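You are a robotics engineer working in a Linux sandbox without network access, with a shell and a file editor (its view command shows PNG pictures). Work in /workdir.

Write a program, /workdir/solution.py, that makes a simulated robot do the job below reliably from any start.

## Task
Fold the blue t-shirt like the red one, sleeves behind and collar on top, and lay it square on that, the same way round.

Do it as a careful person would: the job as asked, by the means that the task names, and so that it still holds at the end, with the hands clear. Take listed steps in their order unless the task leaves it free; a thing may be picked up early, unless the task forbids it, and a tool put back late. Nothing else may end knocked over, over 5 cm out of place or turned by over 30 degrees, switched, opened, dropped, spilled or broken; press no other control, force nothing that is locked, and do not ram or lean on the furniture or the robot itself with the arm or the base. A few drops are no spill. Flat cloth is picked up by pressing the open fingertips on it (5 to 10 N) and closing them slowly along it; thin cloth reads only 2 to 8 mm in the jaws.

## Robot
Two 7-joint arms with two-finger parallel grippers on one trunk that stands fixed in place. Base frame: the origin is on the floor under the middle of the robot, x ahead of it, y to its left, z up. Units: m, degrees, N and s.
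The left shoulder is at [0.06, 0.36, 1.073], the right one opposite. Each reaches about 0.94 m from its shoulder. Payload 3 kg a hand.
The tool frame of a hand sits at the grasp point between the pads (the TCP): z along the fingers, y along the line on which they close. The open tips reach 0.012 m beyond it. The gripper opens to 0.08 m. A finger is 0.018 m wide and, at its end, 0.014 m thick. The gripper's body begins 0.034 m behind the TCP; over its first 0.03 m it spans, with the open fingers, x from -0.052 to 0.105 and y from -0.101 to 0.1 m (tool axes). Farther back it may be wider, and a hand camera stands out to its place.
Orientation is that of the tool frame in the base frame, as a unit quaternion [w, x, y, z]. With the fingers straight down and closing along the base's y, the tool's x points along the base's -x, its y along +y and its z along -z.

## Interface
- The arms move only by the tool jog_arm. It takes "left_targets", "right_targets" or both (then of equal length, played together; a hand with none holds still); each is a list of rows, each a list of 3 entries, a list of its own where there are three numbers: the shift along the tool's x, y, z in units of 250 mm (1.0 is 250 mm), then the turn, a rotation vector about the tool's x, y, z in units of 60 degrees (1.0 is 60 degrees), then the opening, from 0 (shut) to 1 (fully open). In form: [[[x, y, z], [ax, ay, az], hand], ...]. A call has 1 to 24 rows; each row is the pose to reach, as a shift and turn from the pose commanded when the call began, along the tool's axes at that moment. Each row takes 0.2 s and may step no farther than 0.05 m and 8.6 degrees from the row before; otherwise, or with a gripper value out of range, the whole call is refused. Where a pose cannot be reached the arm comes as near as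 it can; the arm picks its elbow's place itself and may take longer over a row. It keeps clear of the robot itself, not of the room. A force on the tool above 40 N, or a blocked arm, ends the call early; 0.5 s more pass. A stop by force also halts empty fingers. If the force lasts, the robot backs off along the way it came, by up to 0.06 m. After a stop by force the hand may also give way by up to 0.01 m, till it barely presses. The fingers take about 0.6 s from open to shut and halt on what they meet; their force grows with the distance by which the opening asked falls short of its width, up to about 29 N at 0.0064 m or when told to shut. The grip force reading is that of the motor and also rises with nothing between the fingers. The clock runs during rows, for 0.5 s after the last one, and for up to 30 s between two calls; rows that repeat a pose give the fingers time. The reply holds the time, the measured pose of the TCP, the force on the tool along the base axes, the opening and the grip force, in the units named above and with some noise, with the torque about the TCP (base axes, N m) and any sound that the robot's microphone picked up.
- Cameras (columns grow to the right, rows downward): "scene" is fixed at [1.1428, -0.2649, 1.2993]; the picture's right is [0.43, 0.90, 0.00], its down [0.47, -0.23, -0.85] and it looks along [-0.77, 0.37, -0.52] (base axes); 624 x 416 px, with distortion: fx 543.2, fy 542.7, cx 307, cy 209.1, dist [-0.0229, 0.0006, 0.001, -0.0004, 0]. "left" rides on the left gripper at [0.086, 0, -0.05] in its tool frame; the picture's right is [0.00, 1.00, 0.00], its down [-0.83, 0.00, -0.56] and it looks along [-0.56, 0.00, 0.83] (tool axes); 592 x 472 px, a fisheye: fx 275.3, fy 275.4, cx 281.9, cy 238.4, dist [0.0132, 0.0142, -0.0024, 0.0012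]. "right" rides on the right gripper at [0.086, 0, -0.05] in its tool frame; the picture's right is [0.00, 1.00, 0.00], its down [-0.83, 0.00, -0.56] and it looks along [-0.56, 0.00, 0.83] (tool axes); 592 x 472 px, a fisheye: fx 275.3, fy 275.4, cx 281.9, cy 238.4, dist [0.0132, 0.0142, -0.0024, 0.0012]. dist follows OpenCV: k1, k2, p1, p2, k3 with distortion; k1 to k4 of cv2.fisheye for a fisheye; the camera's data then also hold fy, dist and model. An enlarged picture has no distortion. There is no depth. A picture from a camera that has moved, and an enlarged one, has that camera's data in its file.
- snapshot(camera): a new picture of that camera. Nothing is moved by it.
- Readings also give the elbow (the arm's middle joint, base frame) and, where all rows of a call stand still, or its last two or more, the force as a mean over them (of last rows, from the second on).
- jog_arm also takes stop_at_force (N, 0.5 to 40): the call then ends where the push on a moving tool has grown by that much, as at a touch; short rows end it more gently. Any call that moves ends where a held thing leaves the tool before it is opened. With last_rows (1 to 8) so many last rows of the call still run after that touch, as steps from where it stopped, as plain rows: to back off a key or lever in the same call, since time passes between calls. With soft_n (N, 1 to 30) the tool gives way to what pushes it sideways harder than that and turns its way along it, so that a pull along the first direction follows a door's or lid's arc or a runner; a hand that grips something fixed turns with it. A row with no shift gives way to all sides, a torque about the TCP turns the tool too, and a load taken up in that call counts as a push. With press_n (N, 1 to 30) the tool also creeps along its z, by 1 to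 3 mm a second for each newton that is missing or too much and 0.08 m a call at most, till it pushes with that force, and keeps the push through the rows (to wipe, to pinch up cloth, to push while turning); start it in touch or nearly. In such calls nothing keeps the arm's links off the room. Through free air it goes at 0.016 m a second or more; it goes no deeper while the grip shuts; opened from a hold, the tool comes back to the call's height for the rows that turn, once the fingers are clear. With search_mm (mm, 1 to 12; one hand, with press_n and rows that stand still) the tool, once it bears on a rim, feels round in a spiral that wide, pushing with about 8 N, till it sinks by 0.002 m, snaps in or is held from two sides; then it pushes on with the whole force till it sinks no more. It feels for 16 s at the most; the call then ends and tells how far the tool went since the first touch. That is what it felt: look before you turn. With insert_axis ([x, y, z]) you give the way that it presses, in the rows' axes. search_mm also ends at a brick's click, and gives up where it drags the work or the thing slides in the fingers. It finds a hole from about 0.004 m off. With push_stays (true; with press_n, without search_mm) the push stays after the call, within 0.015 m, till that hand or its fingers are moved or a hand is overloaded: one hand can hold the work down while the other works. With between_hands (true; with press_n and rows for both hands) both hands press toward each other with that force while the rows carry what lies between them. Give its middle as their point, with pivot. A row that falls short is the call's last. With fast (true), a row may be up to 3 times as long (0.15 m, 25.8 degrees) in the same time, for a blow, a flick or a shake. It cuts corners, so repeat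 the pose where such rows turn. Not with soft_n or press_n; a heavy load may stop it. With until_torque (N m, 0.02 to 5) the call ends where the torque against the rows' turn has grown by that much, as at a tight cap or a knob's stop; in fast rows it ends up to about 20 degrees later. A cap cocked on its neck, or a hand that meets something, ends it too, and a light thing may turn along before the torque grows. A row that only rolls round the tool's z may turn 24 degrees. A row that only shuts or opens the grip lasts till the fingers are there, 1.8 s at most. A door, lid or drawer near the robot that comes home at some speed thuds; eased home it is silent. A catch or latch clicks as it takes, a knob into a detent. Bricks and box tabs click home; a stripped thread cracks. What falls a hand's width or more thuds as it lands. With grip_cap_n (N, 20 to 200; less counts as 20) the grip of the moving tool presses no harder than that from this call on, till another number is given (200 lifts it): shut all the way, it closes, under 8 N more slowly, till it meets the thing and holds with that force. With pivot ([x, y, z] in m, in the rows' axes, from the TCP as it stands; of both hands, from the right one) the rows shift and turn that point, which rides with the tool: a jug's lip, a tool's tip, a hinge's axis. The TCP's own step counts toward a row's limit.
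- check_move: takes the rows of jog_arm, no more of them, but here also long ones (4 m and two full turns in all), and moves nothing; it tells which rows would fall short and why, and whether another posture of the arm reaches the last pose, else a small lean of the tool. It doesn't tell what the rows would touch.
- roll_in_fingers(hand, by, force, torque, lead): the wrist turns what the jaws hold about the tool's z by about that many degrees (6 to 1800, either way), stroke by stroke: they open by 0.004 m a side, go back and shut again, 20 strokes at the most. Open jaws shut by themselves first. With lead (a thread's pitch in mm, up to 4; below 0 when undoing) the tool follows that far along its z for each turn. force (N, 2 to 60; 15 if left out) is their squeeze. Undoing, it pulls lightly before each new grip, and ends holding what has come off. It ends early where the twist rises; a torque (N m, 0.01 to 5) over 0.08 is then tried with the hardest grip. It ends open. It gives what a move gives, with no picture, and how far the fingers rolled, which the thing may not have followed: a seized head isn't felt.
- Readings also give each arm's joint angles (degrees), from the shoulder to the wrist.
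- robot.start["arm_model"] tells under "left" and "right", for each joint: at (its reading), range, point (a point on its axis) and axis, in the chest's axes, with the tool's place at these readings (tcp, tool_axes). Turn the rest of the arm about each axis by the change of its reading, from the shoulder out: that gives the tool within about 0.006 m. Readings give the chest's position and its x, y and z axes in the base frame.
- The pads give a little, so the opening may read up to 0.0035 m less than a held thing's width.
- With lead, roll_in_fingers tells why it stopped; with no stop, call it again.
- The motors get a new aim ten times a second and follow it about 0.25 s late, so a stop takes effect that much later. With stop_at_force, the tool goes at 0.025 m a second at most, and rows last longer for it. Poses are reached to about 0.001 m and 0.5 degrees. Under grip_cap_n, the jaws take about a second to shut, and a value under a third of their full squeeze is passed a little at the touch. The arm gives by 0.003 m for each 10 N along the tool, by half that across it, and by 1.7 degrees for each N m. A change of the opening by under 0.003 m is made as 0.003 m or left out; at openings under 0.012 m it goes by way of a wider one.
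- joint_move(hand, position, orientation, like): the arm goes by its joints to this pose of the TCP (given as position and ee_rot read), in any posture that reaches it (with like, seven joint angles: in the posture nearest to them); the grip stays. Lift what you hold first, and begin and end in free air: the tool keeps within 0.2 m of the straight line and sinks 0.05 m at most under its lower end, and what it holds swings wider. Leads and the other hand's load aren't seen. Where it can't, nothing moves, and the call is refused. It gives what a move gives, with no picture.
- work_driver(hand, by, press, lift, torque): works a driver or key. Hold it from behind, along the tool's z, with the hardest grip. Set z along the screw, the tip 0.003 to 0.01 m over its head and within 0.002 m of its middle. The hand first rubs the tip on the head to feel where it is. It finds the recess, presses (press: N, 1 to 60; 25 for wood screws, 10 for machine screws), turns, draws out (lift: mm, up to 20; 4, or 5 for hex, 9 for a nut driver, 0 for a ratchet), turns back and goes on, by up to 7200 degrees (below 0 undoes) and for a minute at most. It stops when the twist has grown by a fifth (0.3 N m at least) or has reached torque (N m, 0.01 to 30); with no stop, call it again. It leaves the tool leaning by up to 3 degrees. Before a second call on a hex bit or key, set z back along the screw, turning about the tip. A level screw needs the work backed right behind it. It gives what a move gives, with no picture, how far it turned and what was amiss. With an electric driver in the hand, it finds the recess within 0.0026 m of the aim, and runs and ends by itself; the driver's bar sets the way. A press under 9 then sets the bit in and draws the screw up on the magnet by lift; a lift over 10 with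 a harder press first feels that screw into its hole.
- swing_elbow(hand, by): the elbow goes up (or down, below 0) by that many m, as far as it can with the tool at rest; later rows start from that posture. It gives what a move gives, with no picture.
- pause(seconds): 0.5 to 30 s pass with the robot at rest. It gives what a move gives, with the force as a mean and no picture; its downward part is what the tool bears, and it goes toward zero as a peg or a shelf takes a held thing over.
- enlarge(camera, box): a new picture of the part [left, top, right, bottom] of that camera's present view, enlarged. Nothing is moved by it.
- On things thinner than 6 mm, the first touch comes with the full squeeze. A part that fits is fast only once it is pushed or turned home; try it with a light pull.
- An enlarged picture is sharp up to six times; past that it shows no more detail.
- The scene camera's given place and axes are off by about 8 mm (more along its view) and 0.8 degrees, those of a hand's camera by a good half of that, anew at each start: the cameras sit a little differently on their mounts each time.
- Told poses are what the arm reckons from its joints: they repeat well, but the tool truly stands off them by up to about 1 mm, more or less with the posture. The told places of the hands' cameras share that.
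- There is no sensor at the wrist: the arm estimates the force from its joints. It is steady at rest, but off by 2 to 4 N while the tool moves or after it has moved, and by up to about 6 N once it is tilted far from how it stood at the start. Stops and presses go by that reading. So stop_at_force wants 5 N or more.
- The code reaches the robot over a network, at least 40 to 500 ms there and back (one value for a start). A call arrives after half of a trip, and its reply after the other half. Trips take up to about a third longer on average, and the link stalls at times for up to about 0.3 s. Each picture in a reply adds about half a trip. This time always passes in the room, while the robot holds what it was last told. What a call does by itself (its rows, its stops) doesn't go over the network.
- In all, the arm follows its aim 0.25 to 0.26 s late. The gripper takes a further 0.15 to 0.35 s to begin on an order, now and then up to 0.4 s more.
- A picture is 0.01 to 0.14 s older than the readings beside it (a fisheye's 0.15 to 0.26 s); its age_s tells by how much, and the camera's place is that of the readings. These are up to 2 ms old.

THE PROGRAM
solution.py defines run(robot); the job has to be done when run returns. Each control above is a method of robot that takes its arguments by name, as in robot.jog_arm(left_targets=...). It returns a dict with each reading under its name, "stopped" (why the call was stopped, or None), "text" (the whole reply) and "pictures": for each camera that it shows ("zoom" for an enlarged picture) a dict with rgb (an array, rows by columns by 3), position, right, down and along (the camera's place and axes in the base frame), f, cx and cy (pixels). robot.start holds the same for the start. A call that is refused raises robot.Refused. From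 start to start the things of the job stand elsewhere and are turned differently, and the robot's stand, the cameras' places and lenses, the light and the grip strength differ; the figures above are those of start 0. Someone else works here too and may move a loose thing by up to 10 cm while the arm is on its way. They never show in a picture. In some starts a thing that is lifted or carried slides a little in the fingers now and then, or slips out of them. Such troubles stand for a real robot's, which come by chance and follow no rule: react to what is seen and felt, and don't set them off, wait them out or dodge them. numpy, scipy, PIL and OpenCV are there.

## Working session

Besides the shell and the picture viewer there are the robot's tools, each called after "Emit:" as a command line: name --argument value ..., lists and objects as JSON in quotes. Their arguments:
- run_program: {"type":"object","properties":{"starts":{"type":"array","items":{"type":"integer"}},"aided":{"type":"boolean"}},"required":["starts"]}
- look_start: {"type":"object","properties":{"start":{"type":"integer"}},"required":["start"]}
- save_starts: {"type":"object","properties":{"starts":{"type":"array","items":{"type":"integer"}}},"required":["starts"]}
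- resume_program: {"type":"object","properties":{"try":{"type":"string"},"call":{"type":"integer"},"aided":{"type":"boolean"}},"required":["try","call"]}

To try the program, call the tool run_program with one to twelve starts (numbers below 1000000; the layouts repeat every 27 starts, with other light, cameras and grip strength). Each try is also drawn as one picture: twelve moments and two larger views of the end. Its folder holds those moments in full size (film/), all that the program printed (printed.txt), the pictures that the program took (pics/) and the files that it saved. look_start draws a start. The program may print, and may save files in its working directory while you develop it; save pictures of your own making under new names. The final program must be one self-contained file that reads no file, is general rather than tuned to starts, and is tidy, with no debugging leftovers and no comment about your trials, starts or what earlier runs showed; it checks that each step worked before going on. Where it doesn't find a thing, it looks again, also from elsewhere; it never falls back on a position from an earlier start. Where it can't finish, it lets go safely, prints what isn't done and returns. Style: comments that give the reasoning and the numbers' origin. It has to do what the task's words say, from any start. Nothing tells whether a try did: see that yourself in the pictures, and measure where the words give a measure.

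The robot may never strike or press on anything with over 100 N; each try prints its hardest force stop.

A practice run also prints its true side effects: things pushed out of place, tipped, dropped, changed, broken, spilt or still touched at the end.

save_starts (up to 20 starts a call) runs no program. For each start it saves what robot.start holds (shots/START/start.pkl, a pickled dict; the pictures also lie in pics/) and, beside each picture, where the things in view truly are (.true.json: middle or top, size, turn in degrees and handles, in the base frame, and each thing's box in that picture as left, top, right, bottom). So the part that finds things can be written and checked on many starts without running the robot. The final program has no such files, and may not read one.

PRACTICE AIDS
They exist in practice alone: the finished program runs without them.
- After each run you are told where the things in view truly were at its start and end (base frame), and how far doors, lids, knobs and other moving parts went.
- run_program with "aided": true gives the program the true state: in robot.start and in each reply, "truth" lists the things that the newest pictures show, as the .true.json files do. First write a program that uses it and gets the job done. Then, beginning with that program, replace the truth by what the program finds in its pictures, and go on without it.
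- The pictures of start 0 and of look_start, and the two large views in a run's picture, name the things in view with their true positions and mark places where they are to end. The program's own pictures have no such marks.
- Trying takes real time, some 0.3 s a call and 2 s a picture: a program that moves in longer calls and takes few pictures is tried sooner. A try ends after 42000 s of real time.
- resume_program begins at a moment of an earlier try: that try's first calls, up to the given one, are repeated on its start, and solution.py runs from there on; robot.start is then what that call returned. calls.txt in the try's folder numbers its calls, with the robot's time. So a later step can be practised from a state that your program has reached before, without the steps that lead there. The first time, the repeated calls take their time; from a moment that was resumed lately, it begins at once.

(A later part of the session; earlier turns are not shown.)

View /workdir/tmp/b.jpg

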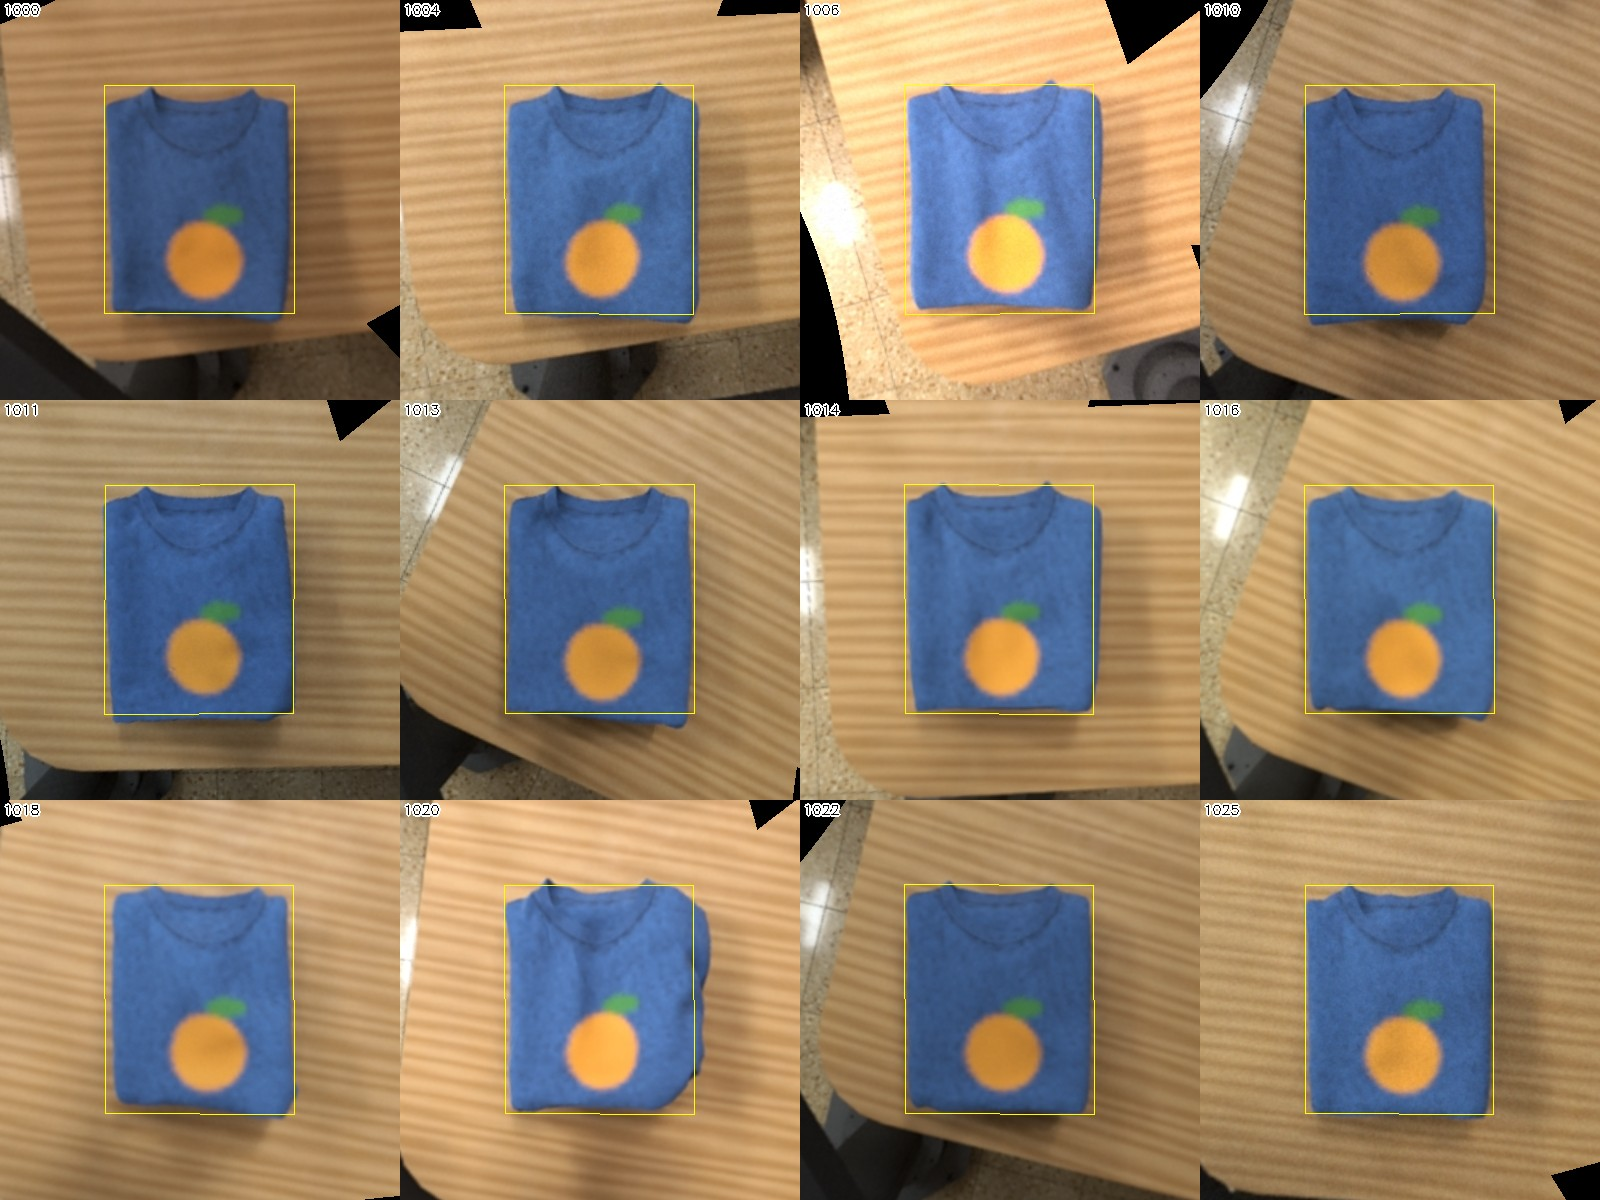

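View /workdir/tmp/a.jpg

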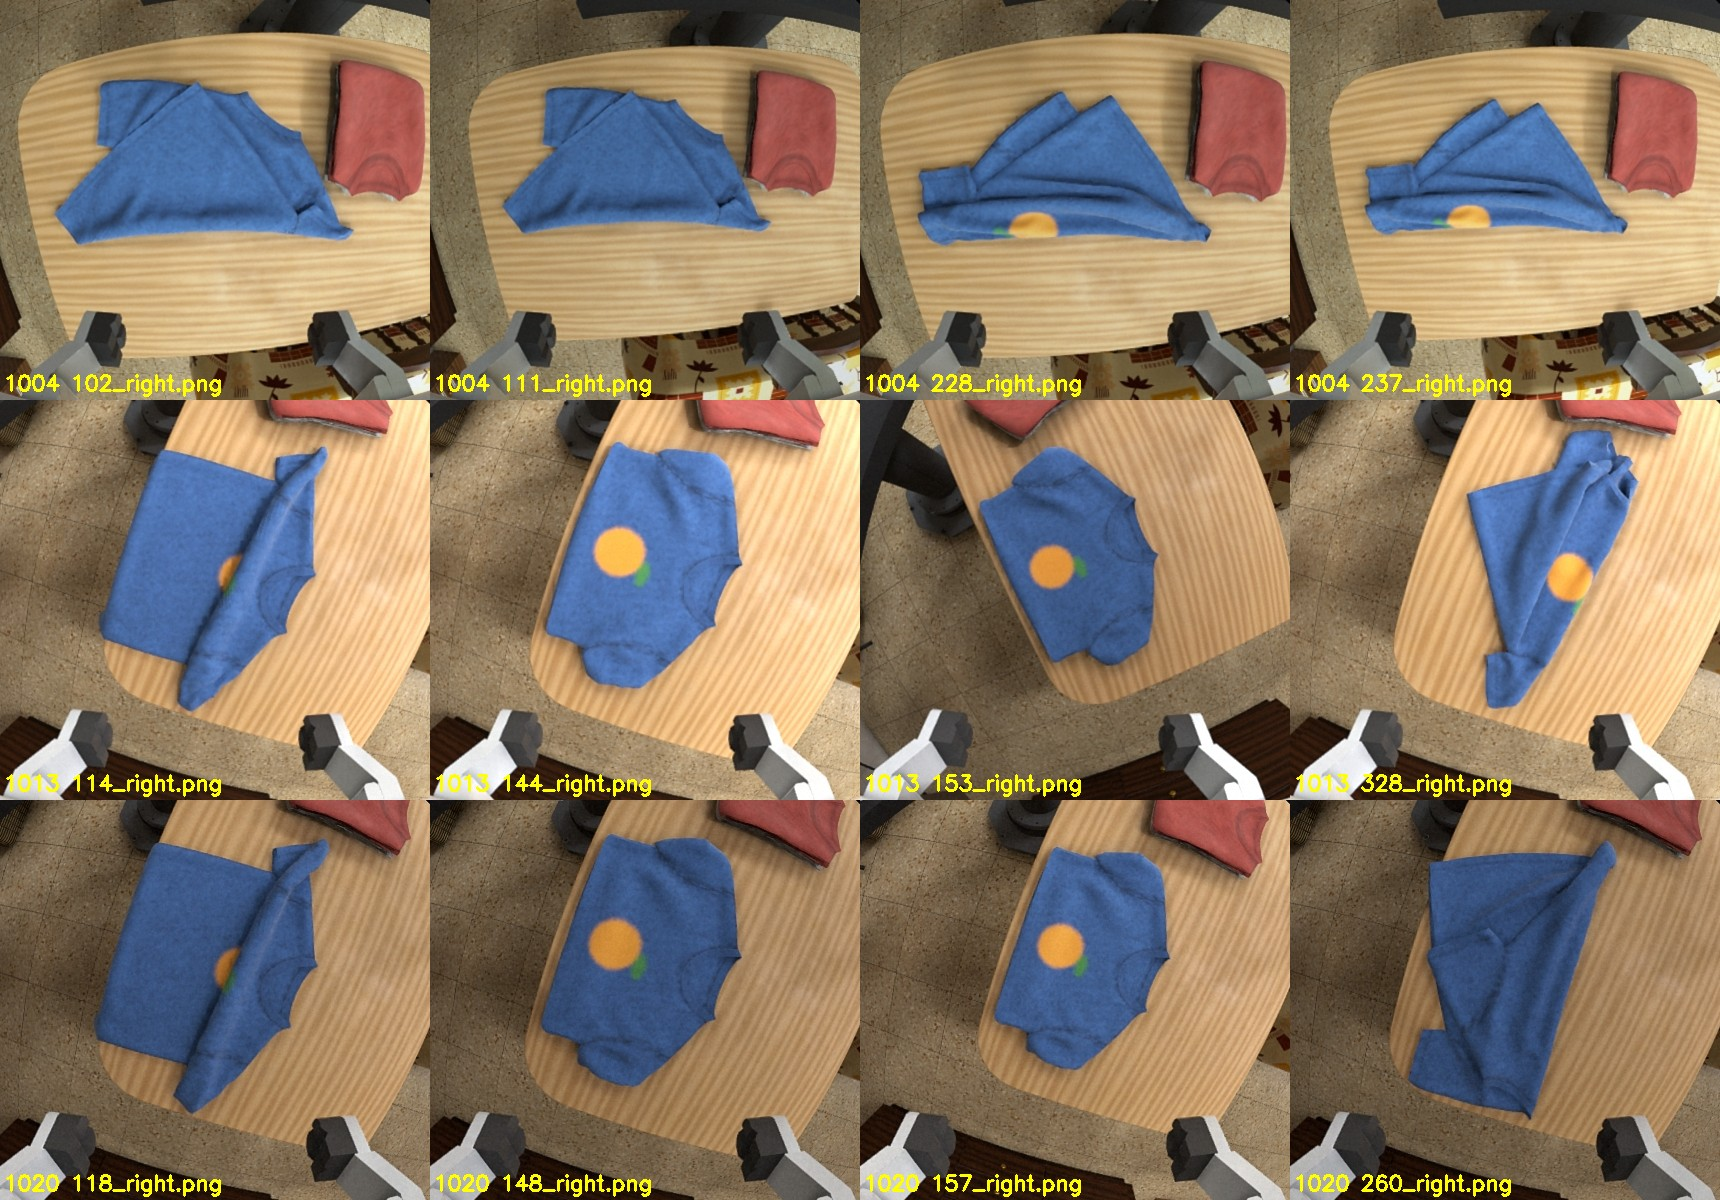

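```bash
cd /workdir && cmp solution.py good_047.py && echo same && wc solution.py && ls && sed -n 1,200p solution.py
```

```text
same
 1613 11368 86880 solution.py
__pycache__
an.py
base.py
dev.py
e1.py
e2.py
e3.py
e4.py
e5.py
e6.py
e7.py
ex.py
exp008.py
exp010.py
fin.py
fitc.py
fold.py
fold_old.py
good_025.py
good_042.py
good_043.py
good_047.py
hooks.py
kin.py
lay.py
lg.sh
lib0.py
mont.py
pics
runs
shots
sm.sh
solution.py
src
src_018
src_019
src_020
src_023
src_025
src_026
src_026b
src_029
src_030
src_030b
src_038
src_039
src_041
src_042
src_043
src_045
src_046
src_047
start0
sub.py
t1.py
t10.py
t11.py
t12.py
t13.py
t14.py
t15.py
t16.py
t17.py
t18.py
t19.py
t2.py
t20.py
t21.py
t22.py
t23.py
t24.py
t25.py
t26.py
t27.py
t28.py
t29.py
t3.py
t30.py
t31.py
t32.py
t33.py
t34.py
t35.py
t36.py
t37.py
t38.py
t39.py
t4.py
t40.py
t41.py
t42.py
t43.py
t44.py
t45.py
t46.py
t5.py
t50.py
t51.py
t52.py
t53.py
t54.py
t55.py
t56.py
t57.py
t58.py
t59.py
t6.py
t60.py
t61.py
t62.py
t63.py
t64.py
t65.py
t66.py
t67.py
t68.py
t69.py
t7.py
t70.py
t71.py
t72.py
t8.py
t9.py
tmp
tv.py
un.py
v10.py
v10c.py
v11.py
v11b.py
wrap.py
"""Fold the blue t-shirt like the red one and lay it on the pile.

Cloth slides on the table, so every fold is made in the air, by gravity:
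  1. spread: take a cuff, find the other cuff on the hanging shirt, pull the
     two apart and lay the shirt down with its front up;
  2. halve: lift it by the line half way between collar and hem and lay it down
     doubled, collar half on top;
  3. stack: lift it by the line that becomes one side of the parcel, so that this
     side's sleeve falls behind, and lay it on the pile with a stroke out and back
     that leaves the other side and sleeve underneath.
Every stage is measured from above before the next one is begun. A pile that stands
too far off for both hands is slid nearer for the last stage and then back to its place.
Lengths are in m, angles in degrees, in the base frame unless said otherwise.
"""
from collections import namedtuple
from contextlib import suppress
from itertools import combinations, product

import cv2
import numpy as np
from scipy.ndimage import gaussian_filter, maximum_filter
from scipy.optimize import least_squares
from scipy.signal import find_peaks
from scipy.spatial.transform import Rotation

HANDS = ('left', 'right')
OTHER = {'left': 'right', 'right': 'left'}
SIGN = {'left': 1, 'right': -1}
SHOULDER = {h: np.array([0.06, 0.36 * SIGN[h], 1.073]) for h in HANDS}
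TIP = 0.012            # the finger tips reach this far beyond the TCP
UP = np.array([0.0, 0.0, 1.0])

# The shirt, measured lying flat.
BODY = 0.315           # width
LENGTH = 0.229         # from the collar to a fold half way down
CUFF = 0.092           # length of a sleeve's open end
SPAN = 0.48            # between the sleeves' tips
DISC = 0.077           # diameter of the orange print on the centre line of the front
CREASE = 0.05          # half way from collar to hem lies this far below the print's middle
NECK = 0.104           # the collar's seam dips to this far above the print's middle
LAYER = 0.005          # one layer holds the pressing tips this far off the table


class Failed(Exception):
    """A step did not do what it should; the message says what."""


class FaceDown(Failed):
    """The shirt lies flat, but shows its back."""


class Moved(Failed):
    """The shirt is no longer where it was seen; a new look is enough."""


# ---------------------------------------------------------------- plane geometry

def unit(angle):
    return np.array([np.cos(np.radians(angle)), np.sin(np.radians(angle))])


def bearing(v):
    return float(np.degrees(np.arctan2(v[1], v[0])))


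def wrap(angle, about=0.0):
    return (angle - about + 180) % 360 - 180 + about


def at(xy, z):
    return np.array([xy[0], xy[1], z])


class Frame(namedtuple('Frame', 'origin angle')):
    """Axes on the table. On a shirt, 'ahead' is towards the collar."""

    def axes(self):
        return np.array([unit(self.angle), unit(self.angle + 90)])

    def world(self, ahead_left):
        return self.origin + np.asarray(ahead_left, float) @ self.axes()

    def local(self, xy):
        return (np.asarray(xy)[..., :2] - self.origin) @ self.axes().T

    def moved(self, ahead, left=0.0, turn=0.0):
        return Frame(self.world((ahead, left)), self.angle + turn)


class Slab(namedtuple('Slab', 'frame half top')):
    """A level rectangle: the table top or the top of the pile."""

    def outside(self, xy, corner=0.0):
        """Distance from the outline (its corners rounded by a radius), below zero within it."""
        d = np.abs(self.frame.local(xy)) - self.half + corner
        return np.linalg.norm(np.maximum(d, 0), axis=-1) + np.minimum(d.max(-1), 0) - corner

    def past_far_side(self, xy):
        """Distance beyond the long side across from the robot, where a chair may stand against it."""
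        k = self.half.argmin()
        return -np.sign(self.frame.local(np.zeros(2))[k]) * self.frame.local(xy)[..., k] - self.half[k]


# ---------------------------------------------------------------- pictures

def project(pic, points):
    """Pixel columns and rows of points, and whether the camera has them in free view."""
    d = points - pic['position']
    x, y, z = d @ pic['right'], d @ pic['down'], d @ pic['along']
    k = pic['dist']
    if pic.get('model') == 'fisheye':
        r = np.hypot(x, y) + 1e-9
        t = np.arctan2(r, z)
        seen = t < 1.02                       # the lens's image circle
        g = t * (1 + k[0] * t**2 + k[1] * t**4 + k[2] * t**6 + k[3] * t**8) / r
        u, v = x * g, y * g
    else:
        u, v = x / np.maximum(z, 0.02), y / np.maximum(z, 0.02)
        r2 = u * u + v * v
        seen = (z > 0.02) & (r2 < 1.2)
        g = 1 + k[0] * r2 + k[1] * r2**2 + k[4] * r2**3
        u, v = (u * g + 2 * k[2] * u * v + k[3] * (r2 + 2 * u * u),
                v * g + k[2] * (r2 + 2 * v * v) + 2 * k[3] * u * v)
    col, row = pic['cx'] + pic['f'] * u, pic['cy'] + pic.get('fy', pic['f']) * v
    rows, cols = pic['rgb'].shape[:2]
    seen &= (col > 0) & (col < cols - 1) & (row > 0) & (row < rows - 1)
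    if 'tool' in pic:
        # Where does the line of sight cross the plane of the fingers' near faces?
        tcp, rot, width = pic['tool']
        eye, ray = (pic['position'] - tcp) @ rot, d @ rot
        s = (0.012 - eye[0]) / np.minimum(ray[..., 0], -1e-6)
        side, depth = np.abs(eye[1] + s * ray[..., 1]), eye[2] + s * ray[..., 2]
        seen &= (depth > -0.02) & ~((depth < TIP + 0.008) & (side > width / 2 - 0.012))
    return col, row, seen


def sample(pic, points):
    """The picture's colours at a grid of points; black where they can't be seen."""
    col, row, seen = project(pic, points)
    rgb = cv2.remap(pic['rgb'], col.astype('f4'), row.astype('f4'), cv2.INTER_LINEAR)
    rgb[~seen] = 0
    return rgb, seen


def camera_axes(pic):
    return np.array([pic['right'], pic['down'], pic['along']])


def remounted(pic, error):
    """The picture with its camera shifted (error[:3]) and turned (error[3:], radians) in its own axes."""
    axes = camera_axes(pic)
    right, down, along = Rotation.from_rotvec(error[3:]).as_matrix().T @ axes
    return dict(pic, position=pic['position'] + error[:3] @ axes, right=right, down=down, along=along)


def landmarks(pic):
    """Lines of sight (in the camera's axes) and descriptors of a hand camera's view of the room."""
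    points, marks = cv2.SIFT_create(1500, contrastThreshold=0.02).detectAndCompute(
        cv2.cvtColor(pic['rgb'], cv2.COLOR_RGB2GRAY), None)
    if len(points) < 10:
        return np.zeros((0, 3)), None
    lens = np.array([[pic['f'], 0, pic['cx']], [0, pic['fy'], pic['cy']], [0, 0, 1]])
    pixels = np.array([[p.pt for p in points]]) - 0.25         # SIFT's enlarged first octave adds this
    rays = np.c_[cv2.fisheye.undistortPoints(pixels, lens, np.array(pic['dist']))[0], np.ones(len(points))]
    rays /= np.linalg.norm(rays, axis=1, keepdims=True)
    free = project(pic, pic['position'] + rays @ camera_axes(pic))[2]
    return rays[free], marks[free]


def mount_error(pics):
    """How a hand's camera is off its told place, from pictures of the room at rest.

    Two lines of sight to the same landmark must cross; the error is fitted so that they do.
    """
    views = [(pic, *landmarks(pic)) for pic in pics]
    pairs = []
    for (p, rays_p, marks_p), (q, rays_q, marks_q) in combinations([v for v in views if len(v[1]) >= 10], 2):
        matches = [a for a, b in cv2.BFMatcher().knnMatch(marks_p, marks_q, k=2) if a.distance < 0.75 * b.distance]
        pairs.append((p, q, rays_p[[m.queryIdx for m in matches]], rays_q[[m.trainIdx for m in matches]]))

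    def misses(error):
        angles = [np.zeros(0)]
        for p, q, a, b in pairs:
            p, q = remounted(p, error), remounted(q, error)
            base, a, b = q['position'] - p['position'], a @ camera_axes(p), b @ camera_axes(q)
            normals = np.c_[np.cross(base, a), np.cross(base, b)]
            angles.append((normals[:, :3] * b).sum(1) / (np.linalg.norm(normals, axis=1) + 1e-9))
        return np.concatenate(angles)

    error, usual = np.zeros(6), np.repeat([0.005, 0.01], 3)    # the mounts' stated scatter
    likely = np.abs(misses(error)) < 0.05
    for noise in (0.01, 0.003, 0.0015):                        # down to 0.4 pixels
        error = least_squares(lambda e: np.r_[misses(e)[likely] / noise, e / usual], error,
                              loss='cauchy', x_scale=0.005).x
    return error if (np.abs(error) < 4 * usual).all() else np.zeros(6)


def channels(rgb):
    # Ratios of channels hold in any light; the 8 keeps dark grain from making colours.
    return np.moveaxis(rgb.astype('f4') + 8, -1, 0)
```

```bash
cd /workdir && sed -n 200,620p solution.py
```

```text
    return np.moveaxis(rgb.astype('f4') + 8, -1, 0)


def is_blue(rgb):
    r, g, b = channels(rgb)
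    return (b > 1.25 * r) & (b > 1.05 * g)


def is_red(rgb):
    r, g, b = channels(rgb)
    return (r > 1.5 * g) & (b > 0.75 * g)


def disc_kernel(radius):
    return cv2.getStructuringElement(cv2.MORPH_ELLIPSE, (2 * radius + 1,) * 2)


def grown(mask, radius):
    return cv2.dilate(mask.astype('u1'), disc_kernel(radius)) > 0


def shrunk(mask, radius):
    return cv2.erode(mask.astype('u1'), disc_kernel(radius)) > 0


def opened(mask, radius):
    """The mask without its specks and threads."""
    return grown(shrunk(mask, radius), radius)


def main_blob(mask, close=2):
    """The largest patch of a mask with its holes filled, and its outline."""
    mask = opened(shrunk(grown(mask, close), close), 1).astype('u1')
    outlines, _ = cv2.findContours(mask, cv2.RETR_EXTERNAL, cv2.CHAIN_APPROX_NONE)
    if not outlines:
        raise Failed('the shirt is not in the picture')
    outline = max(outlines, key=cv2.contourArea)
    blob = cv2.drawContours(np.zeros_like(mask), [outline], -1, 1, -1)
    return blob > 0, outline[:, 0]


class TopView:
    """A picture redrawn as a map of the level plane at height z around a frame."""

    def __init__(self, pic, frame, z, half, step=0.001):
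        self.frame, self.step = frame, step
        ticks = np.arange(-half, half, step)
        self.local = np.stack(np.meshgrid(ticks, ticks), -1)
        self.xy = frame.world(self.local)
        self.rgb, self.seen = sample(pic, np.dstack([self.xy, np.full(self.xy.shape[:2], z)]))

    def blob(self, mask):
        """The main patch of a mask, and its outline in the base frame."""
        blob, outline = main_blob(mask)
        return blob, self.xy[outline[:, 1], outline[:, 0]]

    def area(self, mask):
        return mask.sum() * self.step**2


def locate(pics, colour, heights, near=None):
    """The hand-sized patch of a colour on which two or more cameras agree, or None."""
    best, place = 0.25, None
    for z in heights:
        views = [TopView(p, Frame(np.array([0.6, 0.0]), 0), z, 0.9, 0.01) for p in pics]
        votes = sum(colour(v.rgb) * 1.0 for v in views)
        against = sum((v.seen & ~colour(v.rgb)) * 1.0 for v in views)
        score = cv2.GaussianBlur(np.clip(votes - 1, 0, 2) - 0.5 * (votes > 0) * (against > 0), (0, 0), 6)
        xy = views[0].xy
        if near is not None:
            score *= np.linalg.norm(xy - near[:2], axis=-1) < 0.55
        i = np.unravel_index(score.argmax(), score.shape)
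        if score[i] > best:
            best, place = score[i], at(xy[i], z)
    return place


def best_rectangle(score):
    """Angle, centre and half sides (in cells) of the rectangle round the middle with the highest sum."""
    mid, best = len(score) // 2, None
    for angle in np.arange(-45, 45, 1.0):
        turned = cv2.warpAffine(score, cv2.getRotationMatrix2D((mid, mid), angle, 1), score.shape)
        lo, hi = np.full(2, mid - 15), np.full(2, mid + 15)
        for axis in (0, 1) * 3:               # move each pair of sides to its best place in turn
            band = turned[lo[1]:hi[1]].sum(0) if axis == 0 else turned[:, lo[0]:hi[0]].sum(1)
            total = np.r_[0, np.cumsum(band)]
            lo[axis], hi[axis] = total[:mid].argmin(), mid + total[mid:].argmax()
        value = total[hi[1]] - total[lo[1]]
        if best is None or value > best[0]:
            best = value, angle, (lo + hi - 1) / 2 - mid, (hi - lo) / 2
    return best[1:]


def find_table(pics, z, things):
    """The table top: a rectangle round the things, coloured unlike what lies beyond it.

    Floor and wood are alike, and differ from camera to camera, so each picture's own colours
    within and beyond the rectangle are counted, and the rectangle is fitted to them anew.
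    """
    frame, step = Frame(np.mean(things, 0), 0), 0.005
    views = [TopView(p, frame, z, 0.9, step) for p in pics]
    xy = views[0].xy
    near = np.min([np.linalg.norm(xy - t, axis=-1) for t in things], 0)
    # The pile may lie at the very edge; only the stretch between the things is sure to be table.
    between = Frame(frame.origin, bearing(things[0] - things[1]))
    within = Slab(between, np.array([np.linalg.norm(things[0] - things[1]) / 2, 0.13]), z).outside(xy) < 0
    beyond = near > 0.5
    for _ in range(4):
        score = np.full(near.shape, -0.05, 'f4')
        for view in views:
            cloth = grown(is_red(view.rgb) | is_blue(view.rgb), 5) & (near < 0.22)
            seen = shrunk(view.seen, 2) & ~cloth
            r, g, b = np.log(channels(cv2.blur(view.rgb, (3, 3))))
            tone = np.clip(np.dstack([(r - g) * 50 + 8, (g - b) * 25 + 8, g * 8 - 16]), 0, 31).astype(int)
            odds = []
            for part in (within, beyond):
                counts = np.histogramdd(tone[part & seen], [np.arange(33)] * 3)[0]
                counts = gaussian_filter(counts, (0.7, 0.7, 1.5)) / max(counts.sum(), 1)
                odds.append(np.log(counts[tuple(np.moveaxis(tone, -1, 0))] + 1e-4))
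            score += seen * np.clip(odds[0] - odds[1] - 0.5, -1.5, 1) + 0.5 * cloth
        angle, centre, half = best_rectangle(score)
        table = Slab(Frame(frame.origin, angle).moved(*centre * step), half * step, z)
        within, beyond = table.outside(xy) < -0.02, table.outside(xy) > 0.02
    return table._replace(half=table.half - 0.006)             # its rim shows too


def edge_line(outline, frame, side, start, end):
    """Offset (at ahead = 0) and slope of a shape's left (+1) or right (-1) edge over a stretch."""
    p = frame.local(outline)
    cuts = np.arange(start, end, 0.004)
    rim = [(a, side * (side * p[m, 1]).max()) for a in cuts if (m := np.abs(p[:, 0] - a) < 0.002).any()]
    if len(rim) < 0.7 * len(cuts):
        raise Failed('an edge of the shirt is missing')
    a, b = np.array(rim).T
    i, j = np.triu_indices(len(a), len(a) // 4)
    slope = np.median((b[j] - b[i]) / (a[j] - a[i]))     # medians pass over folds and sleeves
    return float(np.median(b - slope * a)), float(slope)


def find_pile(pic, near, top, colour=is_red):
    """The rectangle of the pile's top shirt, 'ahead' towards its collar."""
    # Its edges are rounded: the outline lies 15 mm below the top.
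    view = TopView(pic, Frame(near[:2], 0), top - 0.015, 0.24)
    blob, outline = view.blob(colour(view.rgb))
    centre, size, angle = cv2.minAreaRect(outline.astype('f4'))
    if not 0.14 < min(size) <= max(size) < 0.3 or view.area(blob) < 0.8 * size[0] * size[1]:
        raise Failed('the pile is not in full view')
    frame = Frame(np.array(centre), angle + 90 * (size[1] > size[0]))
    # The fold is a full straight edge; of the collar only two points reach the rectangle's end.
    ahead = frame.local(view.xy[blob])[:, 0]
    if (ahead > max(size) / 2 - 0.015).sum() > (ahead < 0.015 - max(size) / 2).sum():
        frame = frame.moved(0, turn=180)
    (left, a), (right, b) = (edge_line(outline, frame, s, -0.08, 0.08) for s in (1, -1))
    frame = frame.moved(0, (left + right) / 2, np.degrees((a + b) / 2))
    return Slab(frame._replace(angle=wrap(frame.angle)), np.array([max(size), left - right]) / 2, top)


def shirt_shape(view):
    """The blue shirt with its print: mask, outline, and the print's middle or None."""
    blue, red = is_blue(view.rgb), is_red(view.rgb)
    r, g, b = channels(view.rgb)
    # The print lies within the shirt's hull. It is much more saturated than wood, except in
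    # an overexposed picture, where it still makes a hole or a narrow bay in the cloth.
    within = cv2.fillConvexPoly(np.zeros(blue.shape, 'u1'), cv2.convexHull(main_blob(blue, 4)[1]), 1) > 0
    cloth = blue | within & (g > 1.1 * r)     # with the print's green leaf
    warm = within & ~cloth & ~grown(red, 2) & (r > 1.2 * b)
    vivid = opened(warm & (b / r < 0.72 * np.median((b / r)[view.seen & ~within & ~red])), 3)
    orange, middle = vivid | opened(warm & main_blob(cloth & within, 20)[0], 3), None
    if orange.any() and view.area(disc := main_blob(orange)[0]) > 0.3 * np.pi / 4 * DISC**2:
        vivid, middle = vivid | disc, fit_disc(view, disc)
    return *view.blob(cloth | grown(vivid, 4) & within), middle


def fit_disc(view, orange):
    """Middle of the print, of which a part may be folded away."""
    rim = view.blob(orange)[1]
    centre = rim.mean(0)
    for tolerance in (0.02, 0.01, 0.006, 0.004, 0.004):
        d = rim - centre
        r = np.linalg.norm(d, axis=1)
        on = r > np.percentile(r, 75) - tolerance      # a cut-off side lies inside the circle
        # The last row holds the radius loosely to the known one.
        terms = np.r_[np.c_[d[on] / r[on, None], np.ones(on.sum())], [[0, 0, 4]]]
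        centre = centre + np.linalg.lstsq(terms, np.r_[r[on], 4 * DISC / 2], rcond=None)[0][:2]
    return centre


def find_corners(outline):
    """Corners of a lying shirt as (misfit, tip, direction into the cloth), likely cuff tips first."""
    if cv2.contourArea(outline.astype('f4'), True) < 0:
        outline = outline[::-1]
    arm = 16                                  # outline points lie about 1 mm apart
    back, on = outline - np.roll(outline, arm, 0), np.roll(outline, -arm, 0) - outline
    turn = wrap(np.degrees(np.arctan2(on[:, 1], on[:, 0]) - np.arctan2(back[:, 1], back[:, 0])))
    turn = gaussian_filter(turn, 1.5, mode='wrap')
    corners = np.flatnonzero((turn > 45) & (turn == maximum_filter(turn, 2 * arm, mode='wrap')))
    middle = outline.mean(0)
    reach = np.linalg.norm(outline - middle, axis=1)
    found = []
    for n, i in enumerate(corners):
        # A cuff is a straight edge of known length between two square corners.
        # The sleeve slants down, so its tip is the corner farther from the middle.
        # Failing a cuff, the corner that stands out farthest will do.
        misfit = 9 - 25 * reach[i]
        for j, way in ((corners[(n + 1) % len(corners)], 1), (corners[n - 1], -1)):
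            if reach[j] < reach[i]:
                edge = outline[(i + way * np.arange(way * (j - i) % len(outline))) % len(outline)]
                chord = outline[j] - outline[i]
                bulge = np.abs((edge - outline[i]) @ unit(bearing(chord) + 90)).max()
                misfit = min(misfit, abs(np.linalg.norm(chord) - CUFF) / 0.01 + bulge / 0.005
                             + (abs(turn[i] - 85) + abs(turn[j] - 85)) / 45)
        found.append((misfit, outline[i], bearing(on[i] - back[i])))
    return sorted(found, key=lambda corner: corner[0])


def grooves(view, blob):
    """How much darker than its surroundings each spot of a shirt is: seams and edges of folds."""
    shade = cv2.GaussianBlur(np.log(view.rgb.astype('f4').sum(-1) + 24), (0, 0), 1.2)
    return np.minimum(cv2.morphologyEx(shade, cv2.MORPH_BLACKHAT, disc_kernel(5)), 0.08) * shrunk(blob, 3)


def find_neck(view, blob, guess, within=0.05):
    """Lowest point of the collar's front seam, a dark arc, near a guess; or None.

    The view must have the shirt's axes and a step of 1 mm.
    """
    arc = np.zeros((141, 141), 'f4')          # the lowest 40 mm of the seam, which is 100 mm wide there
    cv2.ellipse(arc, (70 + 72, 70), (72, 56), 0, 117, 243, 1.0, 2)
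    arc = cv2.GaussianBlur(arc, (0, 0), 1.5) - cv2.GaussianBlur(arc, (0, 0), 7)
    match = cv2.filter2D(grooves(view, blob), -1, arc / np.abs(arc).sum())
    match *= np.linalg.norm(view.xy - guess, axis=-1) < within
    if match.max() < 0.009:                   # the seam gives about 0.02
        return None
    return view.xy[np.unravel_index(match.argmax(), match.shape)]


def collar_on_top(view, blob, frame, ahead):
    """Where in a frame the collar's seam is; it has to be near the frame's middle line, so far ahead."""
    neck = find_neck(view, blob, frame.world((ahead, 0)))
    if neck is None:
        raise Failed('the collar does not show')
    return frame.local(neck)


def flap_hides_front(pic, edge, z):
    """Whether the shoulders lie folded over the print, about the line across a frame's origin.

    Their edge then crosses the body, and they show the back of the collar, not its deep front seam.
    """
    view = TopView(pic, edge.moved(0, 0, 180), z, 0.3)
    blob = main_blob(is_blue(view.rgb))[0]
    below, across = np.moveaxis(view.local, -1, 0)
    lines = cv2.GaussianBlur(grooves(view, blob) * (np.abs(below - 0.095) < 0.055), (0, 0), sigmaX=1, sigmaY=4)
    darkest = np.median(lines.max(1)[np.abs(np.abs(across[:, 0]) - 0.095) < 0.035])
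    # That edge gives 0.08, the weave and soft folds 0.04 at the most.
    return darkest > 0.058 and find_neck(view, blob, edge.world((-0.035, 0)), 0.035) is None


def measure_spread(pic, guess, table):
    """Frame of the spread shirt, its origin on the line to lift it by, and its outline."""
    view = TopView(pic, guess, table.top + LAYER, 0.34)
    _, outline, disc = shirt_shape(view)
    # The side seams run straight from the armpits, just below the print, to the table's edge.
    frame = guess.moved(0.03) if disc is None else Frame(disc, guess.angle)
    sides, armpits, rim = [], [], frame.local(outline)
    for side in (1, -1):
        ends = [e for e in np.arange(-0.08, -0.16, -0.005)
                if table.outside(frame.world((e, side * BODY / 2))) < 0]
        offset, slope = edge_line(outline, frame, side, min(ends, default=-0.08), -0.03)
        sleeve = (side * (rim[:, 1] - offset - slope * rim[:, 0]) > 0.02) & (rim[:, 0] > -0.08)
        sides.append((offset, slope))
        armpits.append(rim[sleeve, 0].min(initial=1))
    (left, a), (right, b) = sides
    width = left - right - CREASE * (a - b)
    lopsided = disc is not None and abs(left + right) / 2 > 0.03
    if abs(width - BODY) > 0.03 or lopsided or abs(a - b) > 0.25 or max(armpits) > 0.08:
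        raise Failed('the spread shirt does not lie flat')
    # The part above the sleeves' tips lies folded back, under the shirt or else over the print.
    if disc is None:
        frame = frame.moved(np.mean(armpits) + 0.006, (left + right) / 2, np.degrees((a + b) / 2))
    else:
        frame = frame.moved(0, (left + right) / 4, np.degrees((a + b) / 2))
    rim = frame.local(outline)
    tops = [rim[np.abs(rim[:, 1] - y) < 0.005, 0].max(initial=0) for y in (HALF_HOLD, -HALF_HOLD)]
    if disc is None and not flap_hides_front(pic, frame.moved(np.mean(tops)), table.top + 2 * LAYER):
        raise FaceDown('the spread shirt shows its back')
    # Unfolded, the shoulders are 0.133 above the print where the hands go; keep the jaws (0.017 either way)
    # clear of that flap, as far as the parcel's length allows.
    return frame.moved(-np.clip(0.133 - 2 * min(tops) + 0.017, CREASE, CREASE + 0.008)), outline


def measure_halved(pic, guess, table):
    """Frame of the doubled shirt, its origin in the middle of the fold, its length and outline."""
    view = TopView(pic, guess, table.top + 2 * LAYER, 0.36)
    blob, outline, disc = shirt_shape(view)
    if disc is None:
        raise FaceDown('the front of the doubled shirt does not show')
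    back, slope = edge_line(outline, Frame(disc, guess.angle + 90), 1, -0.13, 0.13)
    frame = Frame(disc, guess.angle).moved(-back, 0, np.degrees(slope))
    neck = collar_on_top(view, blob, frame, back + NECK)
    rim = frame.local(outline)
    length = rim[np.abs(rim[:, 1]) < 0.1, 0].max()
    widths = [edge_line(outline, frame, side, 0.02, 0.14)[0] for side in (1, -1)]
    # Beyond these limits the hem would stick out, or the parcel be too long or lopsided.
    if back < CREASE - 0.015 or length > LENGTH + 0.014 or abs(neck[1]) > 0.022 or np.abs(widths).min() < 0.125:
        raise Failed(f'the doubled shirt is askew ({length:.3f} long, collar {abs(neck[1]):.3f} off its middle)')
    # The top half's centre line runs through print and collar; go half way from the fold's normal to it.
    return frame.moved(0, 0, np.degrees(neck[1] / NECK) / 2), length, outline


def measure_parcel(pic, pile):
    """How far the parcel is from neat: the worst of its faults, as a share of what the task allows."""
    view = TopView(pic, pile.frame, pile.top - 0.015, 0.2)
    if view.area(opened(is_red(view.rgb), 2) & (pile.outside(view.xy) > 0.012)) > 0.025**2:
        raise Failed('the pile has shifted from under the parcel')
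    view = TopView(pic, pile.frame, pile.top + 0.02, 0.3)
    blob, outline, _ = shirt_shape(view)
    neck = collar_on_top(view, blob, pile.frame, pile.half[0] - 0.07)
    rim = pile.frame.local(outline)
    low, high = rim.min(0), rim.max(0)
    edges = np.abs(np.r_[low + pile.half, high - pile.half]).max()
    size = np.abs(high - low - 2 * pile.half - 0.003).max()    # from above, the pile's rounded rim hides that much
    # Whatever reaches beyond the straight run of a side or of the fold sticks out.
    out = []
    for turn, axis in ((0, 0), (180, 0), (90, 1)):
        frame = pile.frame.moved(0, 0, turn)
        offset, slope = edge_line(outline, frame, 1, 0.03 - pile.half[axis], pile.half[axis] - 0.03)
        p = frame.local(outline)
        out.append((p[:, 1] - offset - slope * p[:, 0]).max())
        edges = max(edges, abs(offset - pile.half[1 - axis]))
    filled = view.area(blob) / np.prod(high - low)
    off_centre = abs(neck[1] - (low[1] + high[1]) / 2)
    print(f'The parcel is off by {edges:.3f} at its edges, {size:.3f} in size and {off_centre:.3f} at the collar;'
          f' it sticks out by {max(out):.3f} and fills {filled:.0%} of its rectangle.')
    return max(max(edges, size, off_centre) / 0.025, max(out) / 0.015, (1 - filled) / 0.22)


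def lies_as_before(pic, outline, z, spot, radius):
    """Whether the shirt around a spot still has the outline that was measured."""
    view = TopView(pic, Frame(spot, 0), z, radius, 0.002)
    cells = np.round((outline - view.xy[0, 0]) / view.step).astype('i4')
    was = cv2.fillPoly(np.zeros(view.seen.shape, 'u1'), [cells], 1)
    now = is_blue(view.rgb)
    gone, come = view.seen & ~now & shrunk(was, 6), now & ~grown(was, 6)
    # The print isn't blue: allow for its area where the view is large enough to hold it.
    allowed = 0.04 * view.area(view.seen)
    return view.area(come) < allowed and view.area(gone) < allowed + 1.3 * DISC**2 * (radius > 0.1)


def track_pile(pics, pile):
    """The pile's place from pictures in which the hanging shirt hides part of it."""
    def fit(turn):
        views = [TopView(p, pile.frame.moved(0, 0, turn), pile.top - 0.015, 0.3, 0.003) for p in pics]
        # Red counts for the pile and bright table against it; cloth and shade tell nothing.
        score = sum(is_red(v.rgb) * 1.0 - (v.seen & ~is_red(v.rgb) & (v.rgb[..., 0] > 1.1 * v.rgb[..., 2]))
                    for v in views)
        box = tuple(int(n) | 1 for n in 2 * pile.half / 0.003)
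        sums = cv2.blur(score.astype('f4'), box)
        i = np.unravel_index(sums.argmax(), sums.shape)
        return sums[i], turn, views[0].xy[i], sums[len(sums) // 2, len(sums) // 2]
    best, turn, centre, _ = max((fit(t) for t in range(-24, 25, 2)), key=lambda f: f[0])
    if np.linalg.norm(centre - pile.frame.origin) < 0.018 or fit(0)[3] > 0.85 * best or best < 0.3:
        return pile
    print('The pile is not where it was last seen; its new place is taken.')
    return pile._replace(frame=Frame(centre, pile.frame.angle + turn))


def lowest_tips(pic, hook):
    """Directions from the camera to the tips along the lower edge of a shirt that hangs from a point."""
    across = at(unit(bearing(hook - pic['position']) + 90), 0)
    lateral, drop = np.arange(-0.2, 0.2, 0.002), np.arange(0.08, 0.6, 0.002)
    rgb, seen = sample(pic, hook + lateral[None, :, None] * across - drop[:, None, None] * UP)
    r, g, b = channels(rgb)
    # On its shady side the cloth is dark, and its rim as grey as the walls. Black things
    # in the room are so too: grey counts only within 0.01 of what is plainly blue.
    room = seen & (g > np.percentile(g[seen], 50)) & (g < 255) & (b < 1.5 * r)
    dark = seen & (r < 0.5 * np.percentile(r[seen], 75))
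    blueness = cv2.blur(b, (3, 3)) / cv2.blur(r, (3, 3)) / np.median((b / r)[room])
    core = opened(dark & (blueness > 1.15), 1) | opened(seen & (blueness > 1.55), 2)
    blob, _ = main_blob(core | dark & (blueness > 0.93) & grown(core, 5), close=1)
    depth = np.where(blob, drop[:, None], 0).max(0)
    tips = []
    for i in find_peaks(gaussian_filter(depth, 0.7), height=0.2, prominence=0.005, distance=10)[0]:
        near = (np.abs(lateral - lateral[i]) < 0.014) & (np.abs(depth - depth[i]) < 0.004)
        ray = hook + lateral[near].mean() * across - depth[near].max() * UP - pic['position']
        tips.append(ray / np.linalg.norm(ray))
    return tips


def crossing(lines):
    """The point nearest to lines of sight (eye, direction), and the farthest that one of them passes from it."""
    across = np.array([np.eye(3) - np.outer(ray, ray) for _, ray in lines])
    eyes = np.array([eye for eye, _ in lines])
    point = np.linalg.lstsq(across.sum(0), np.einsum('nij,nj->i', across, eyes), rcond=None)[0]
    return point, np.linalg.norm(np.einsum('nij,nj->ni', across, point - eyes), axis=1).max()


def hanging_tips(pics, hook):
    """The tips of a hanging shirt on which several pictures agree, from the lowest up."""
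    sights = [[None] + [(pic['position'], ray) for ray in lowest_tips(pic, hook)] for pic in pics]
    found = []
    for choice in product(*sights):
        lines = [line for line in choice if line]
        if len(lines) >= 2:
            point, miss = crossing(lines)
            if miss < 0.003 * len(lines) and np.linalg.norm((point - hook)[:2]) < 0.14 and hook[2] - point[2] < 0.54:
                found.append((miss - len(lines), point, {id(line) for line in lines}))
    tips, used = [], set()
    for _, point, lines in sorted(found, key=lambda f: f[0]):
        if not lines & used and all(np.linalg.norm(point - tip) > 0.03 for tip in tips):
            tips.append(point)
            used |= lines
    return sorted(tips, key=lambda tip: tip[2])

# ---------------------------------------------------------------- the arms

# A hand points down, its camera looking towards 'yaw'. 'lean' swings the finger tips towards
# that heading, about the line on which the jaws close; 'roll' swings them to its left.
Pose = namedtuple('Pose', 'p yaw lean roll grip')
DOWN = np.diag([-1.0, 1.0, -1.0])
CAMERA = np.array([0.086, 0.0, -0.05])
```

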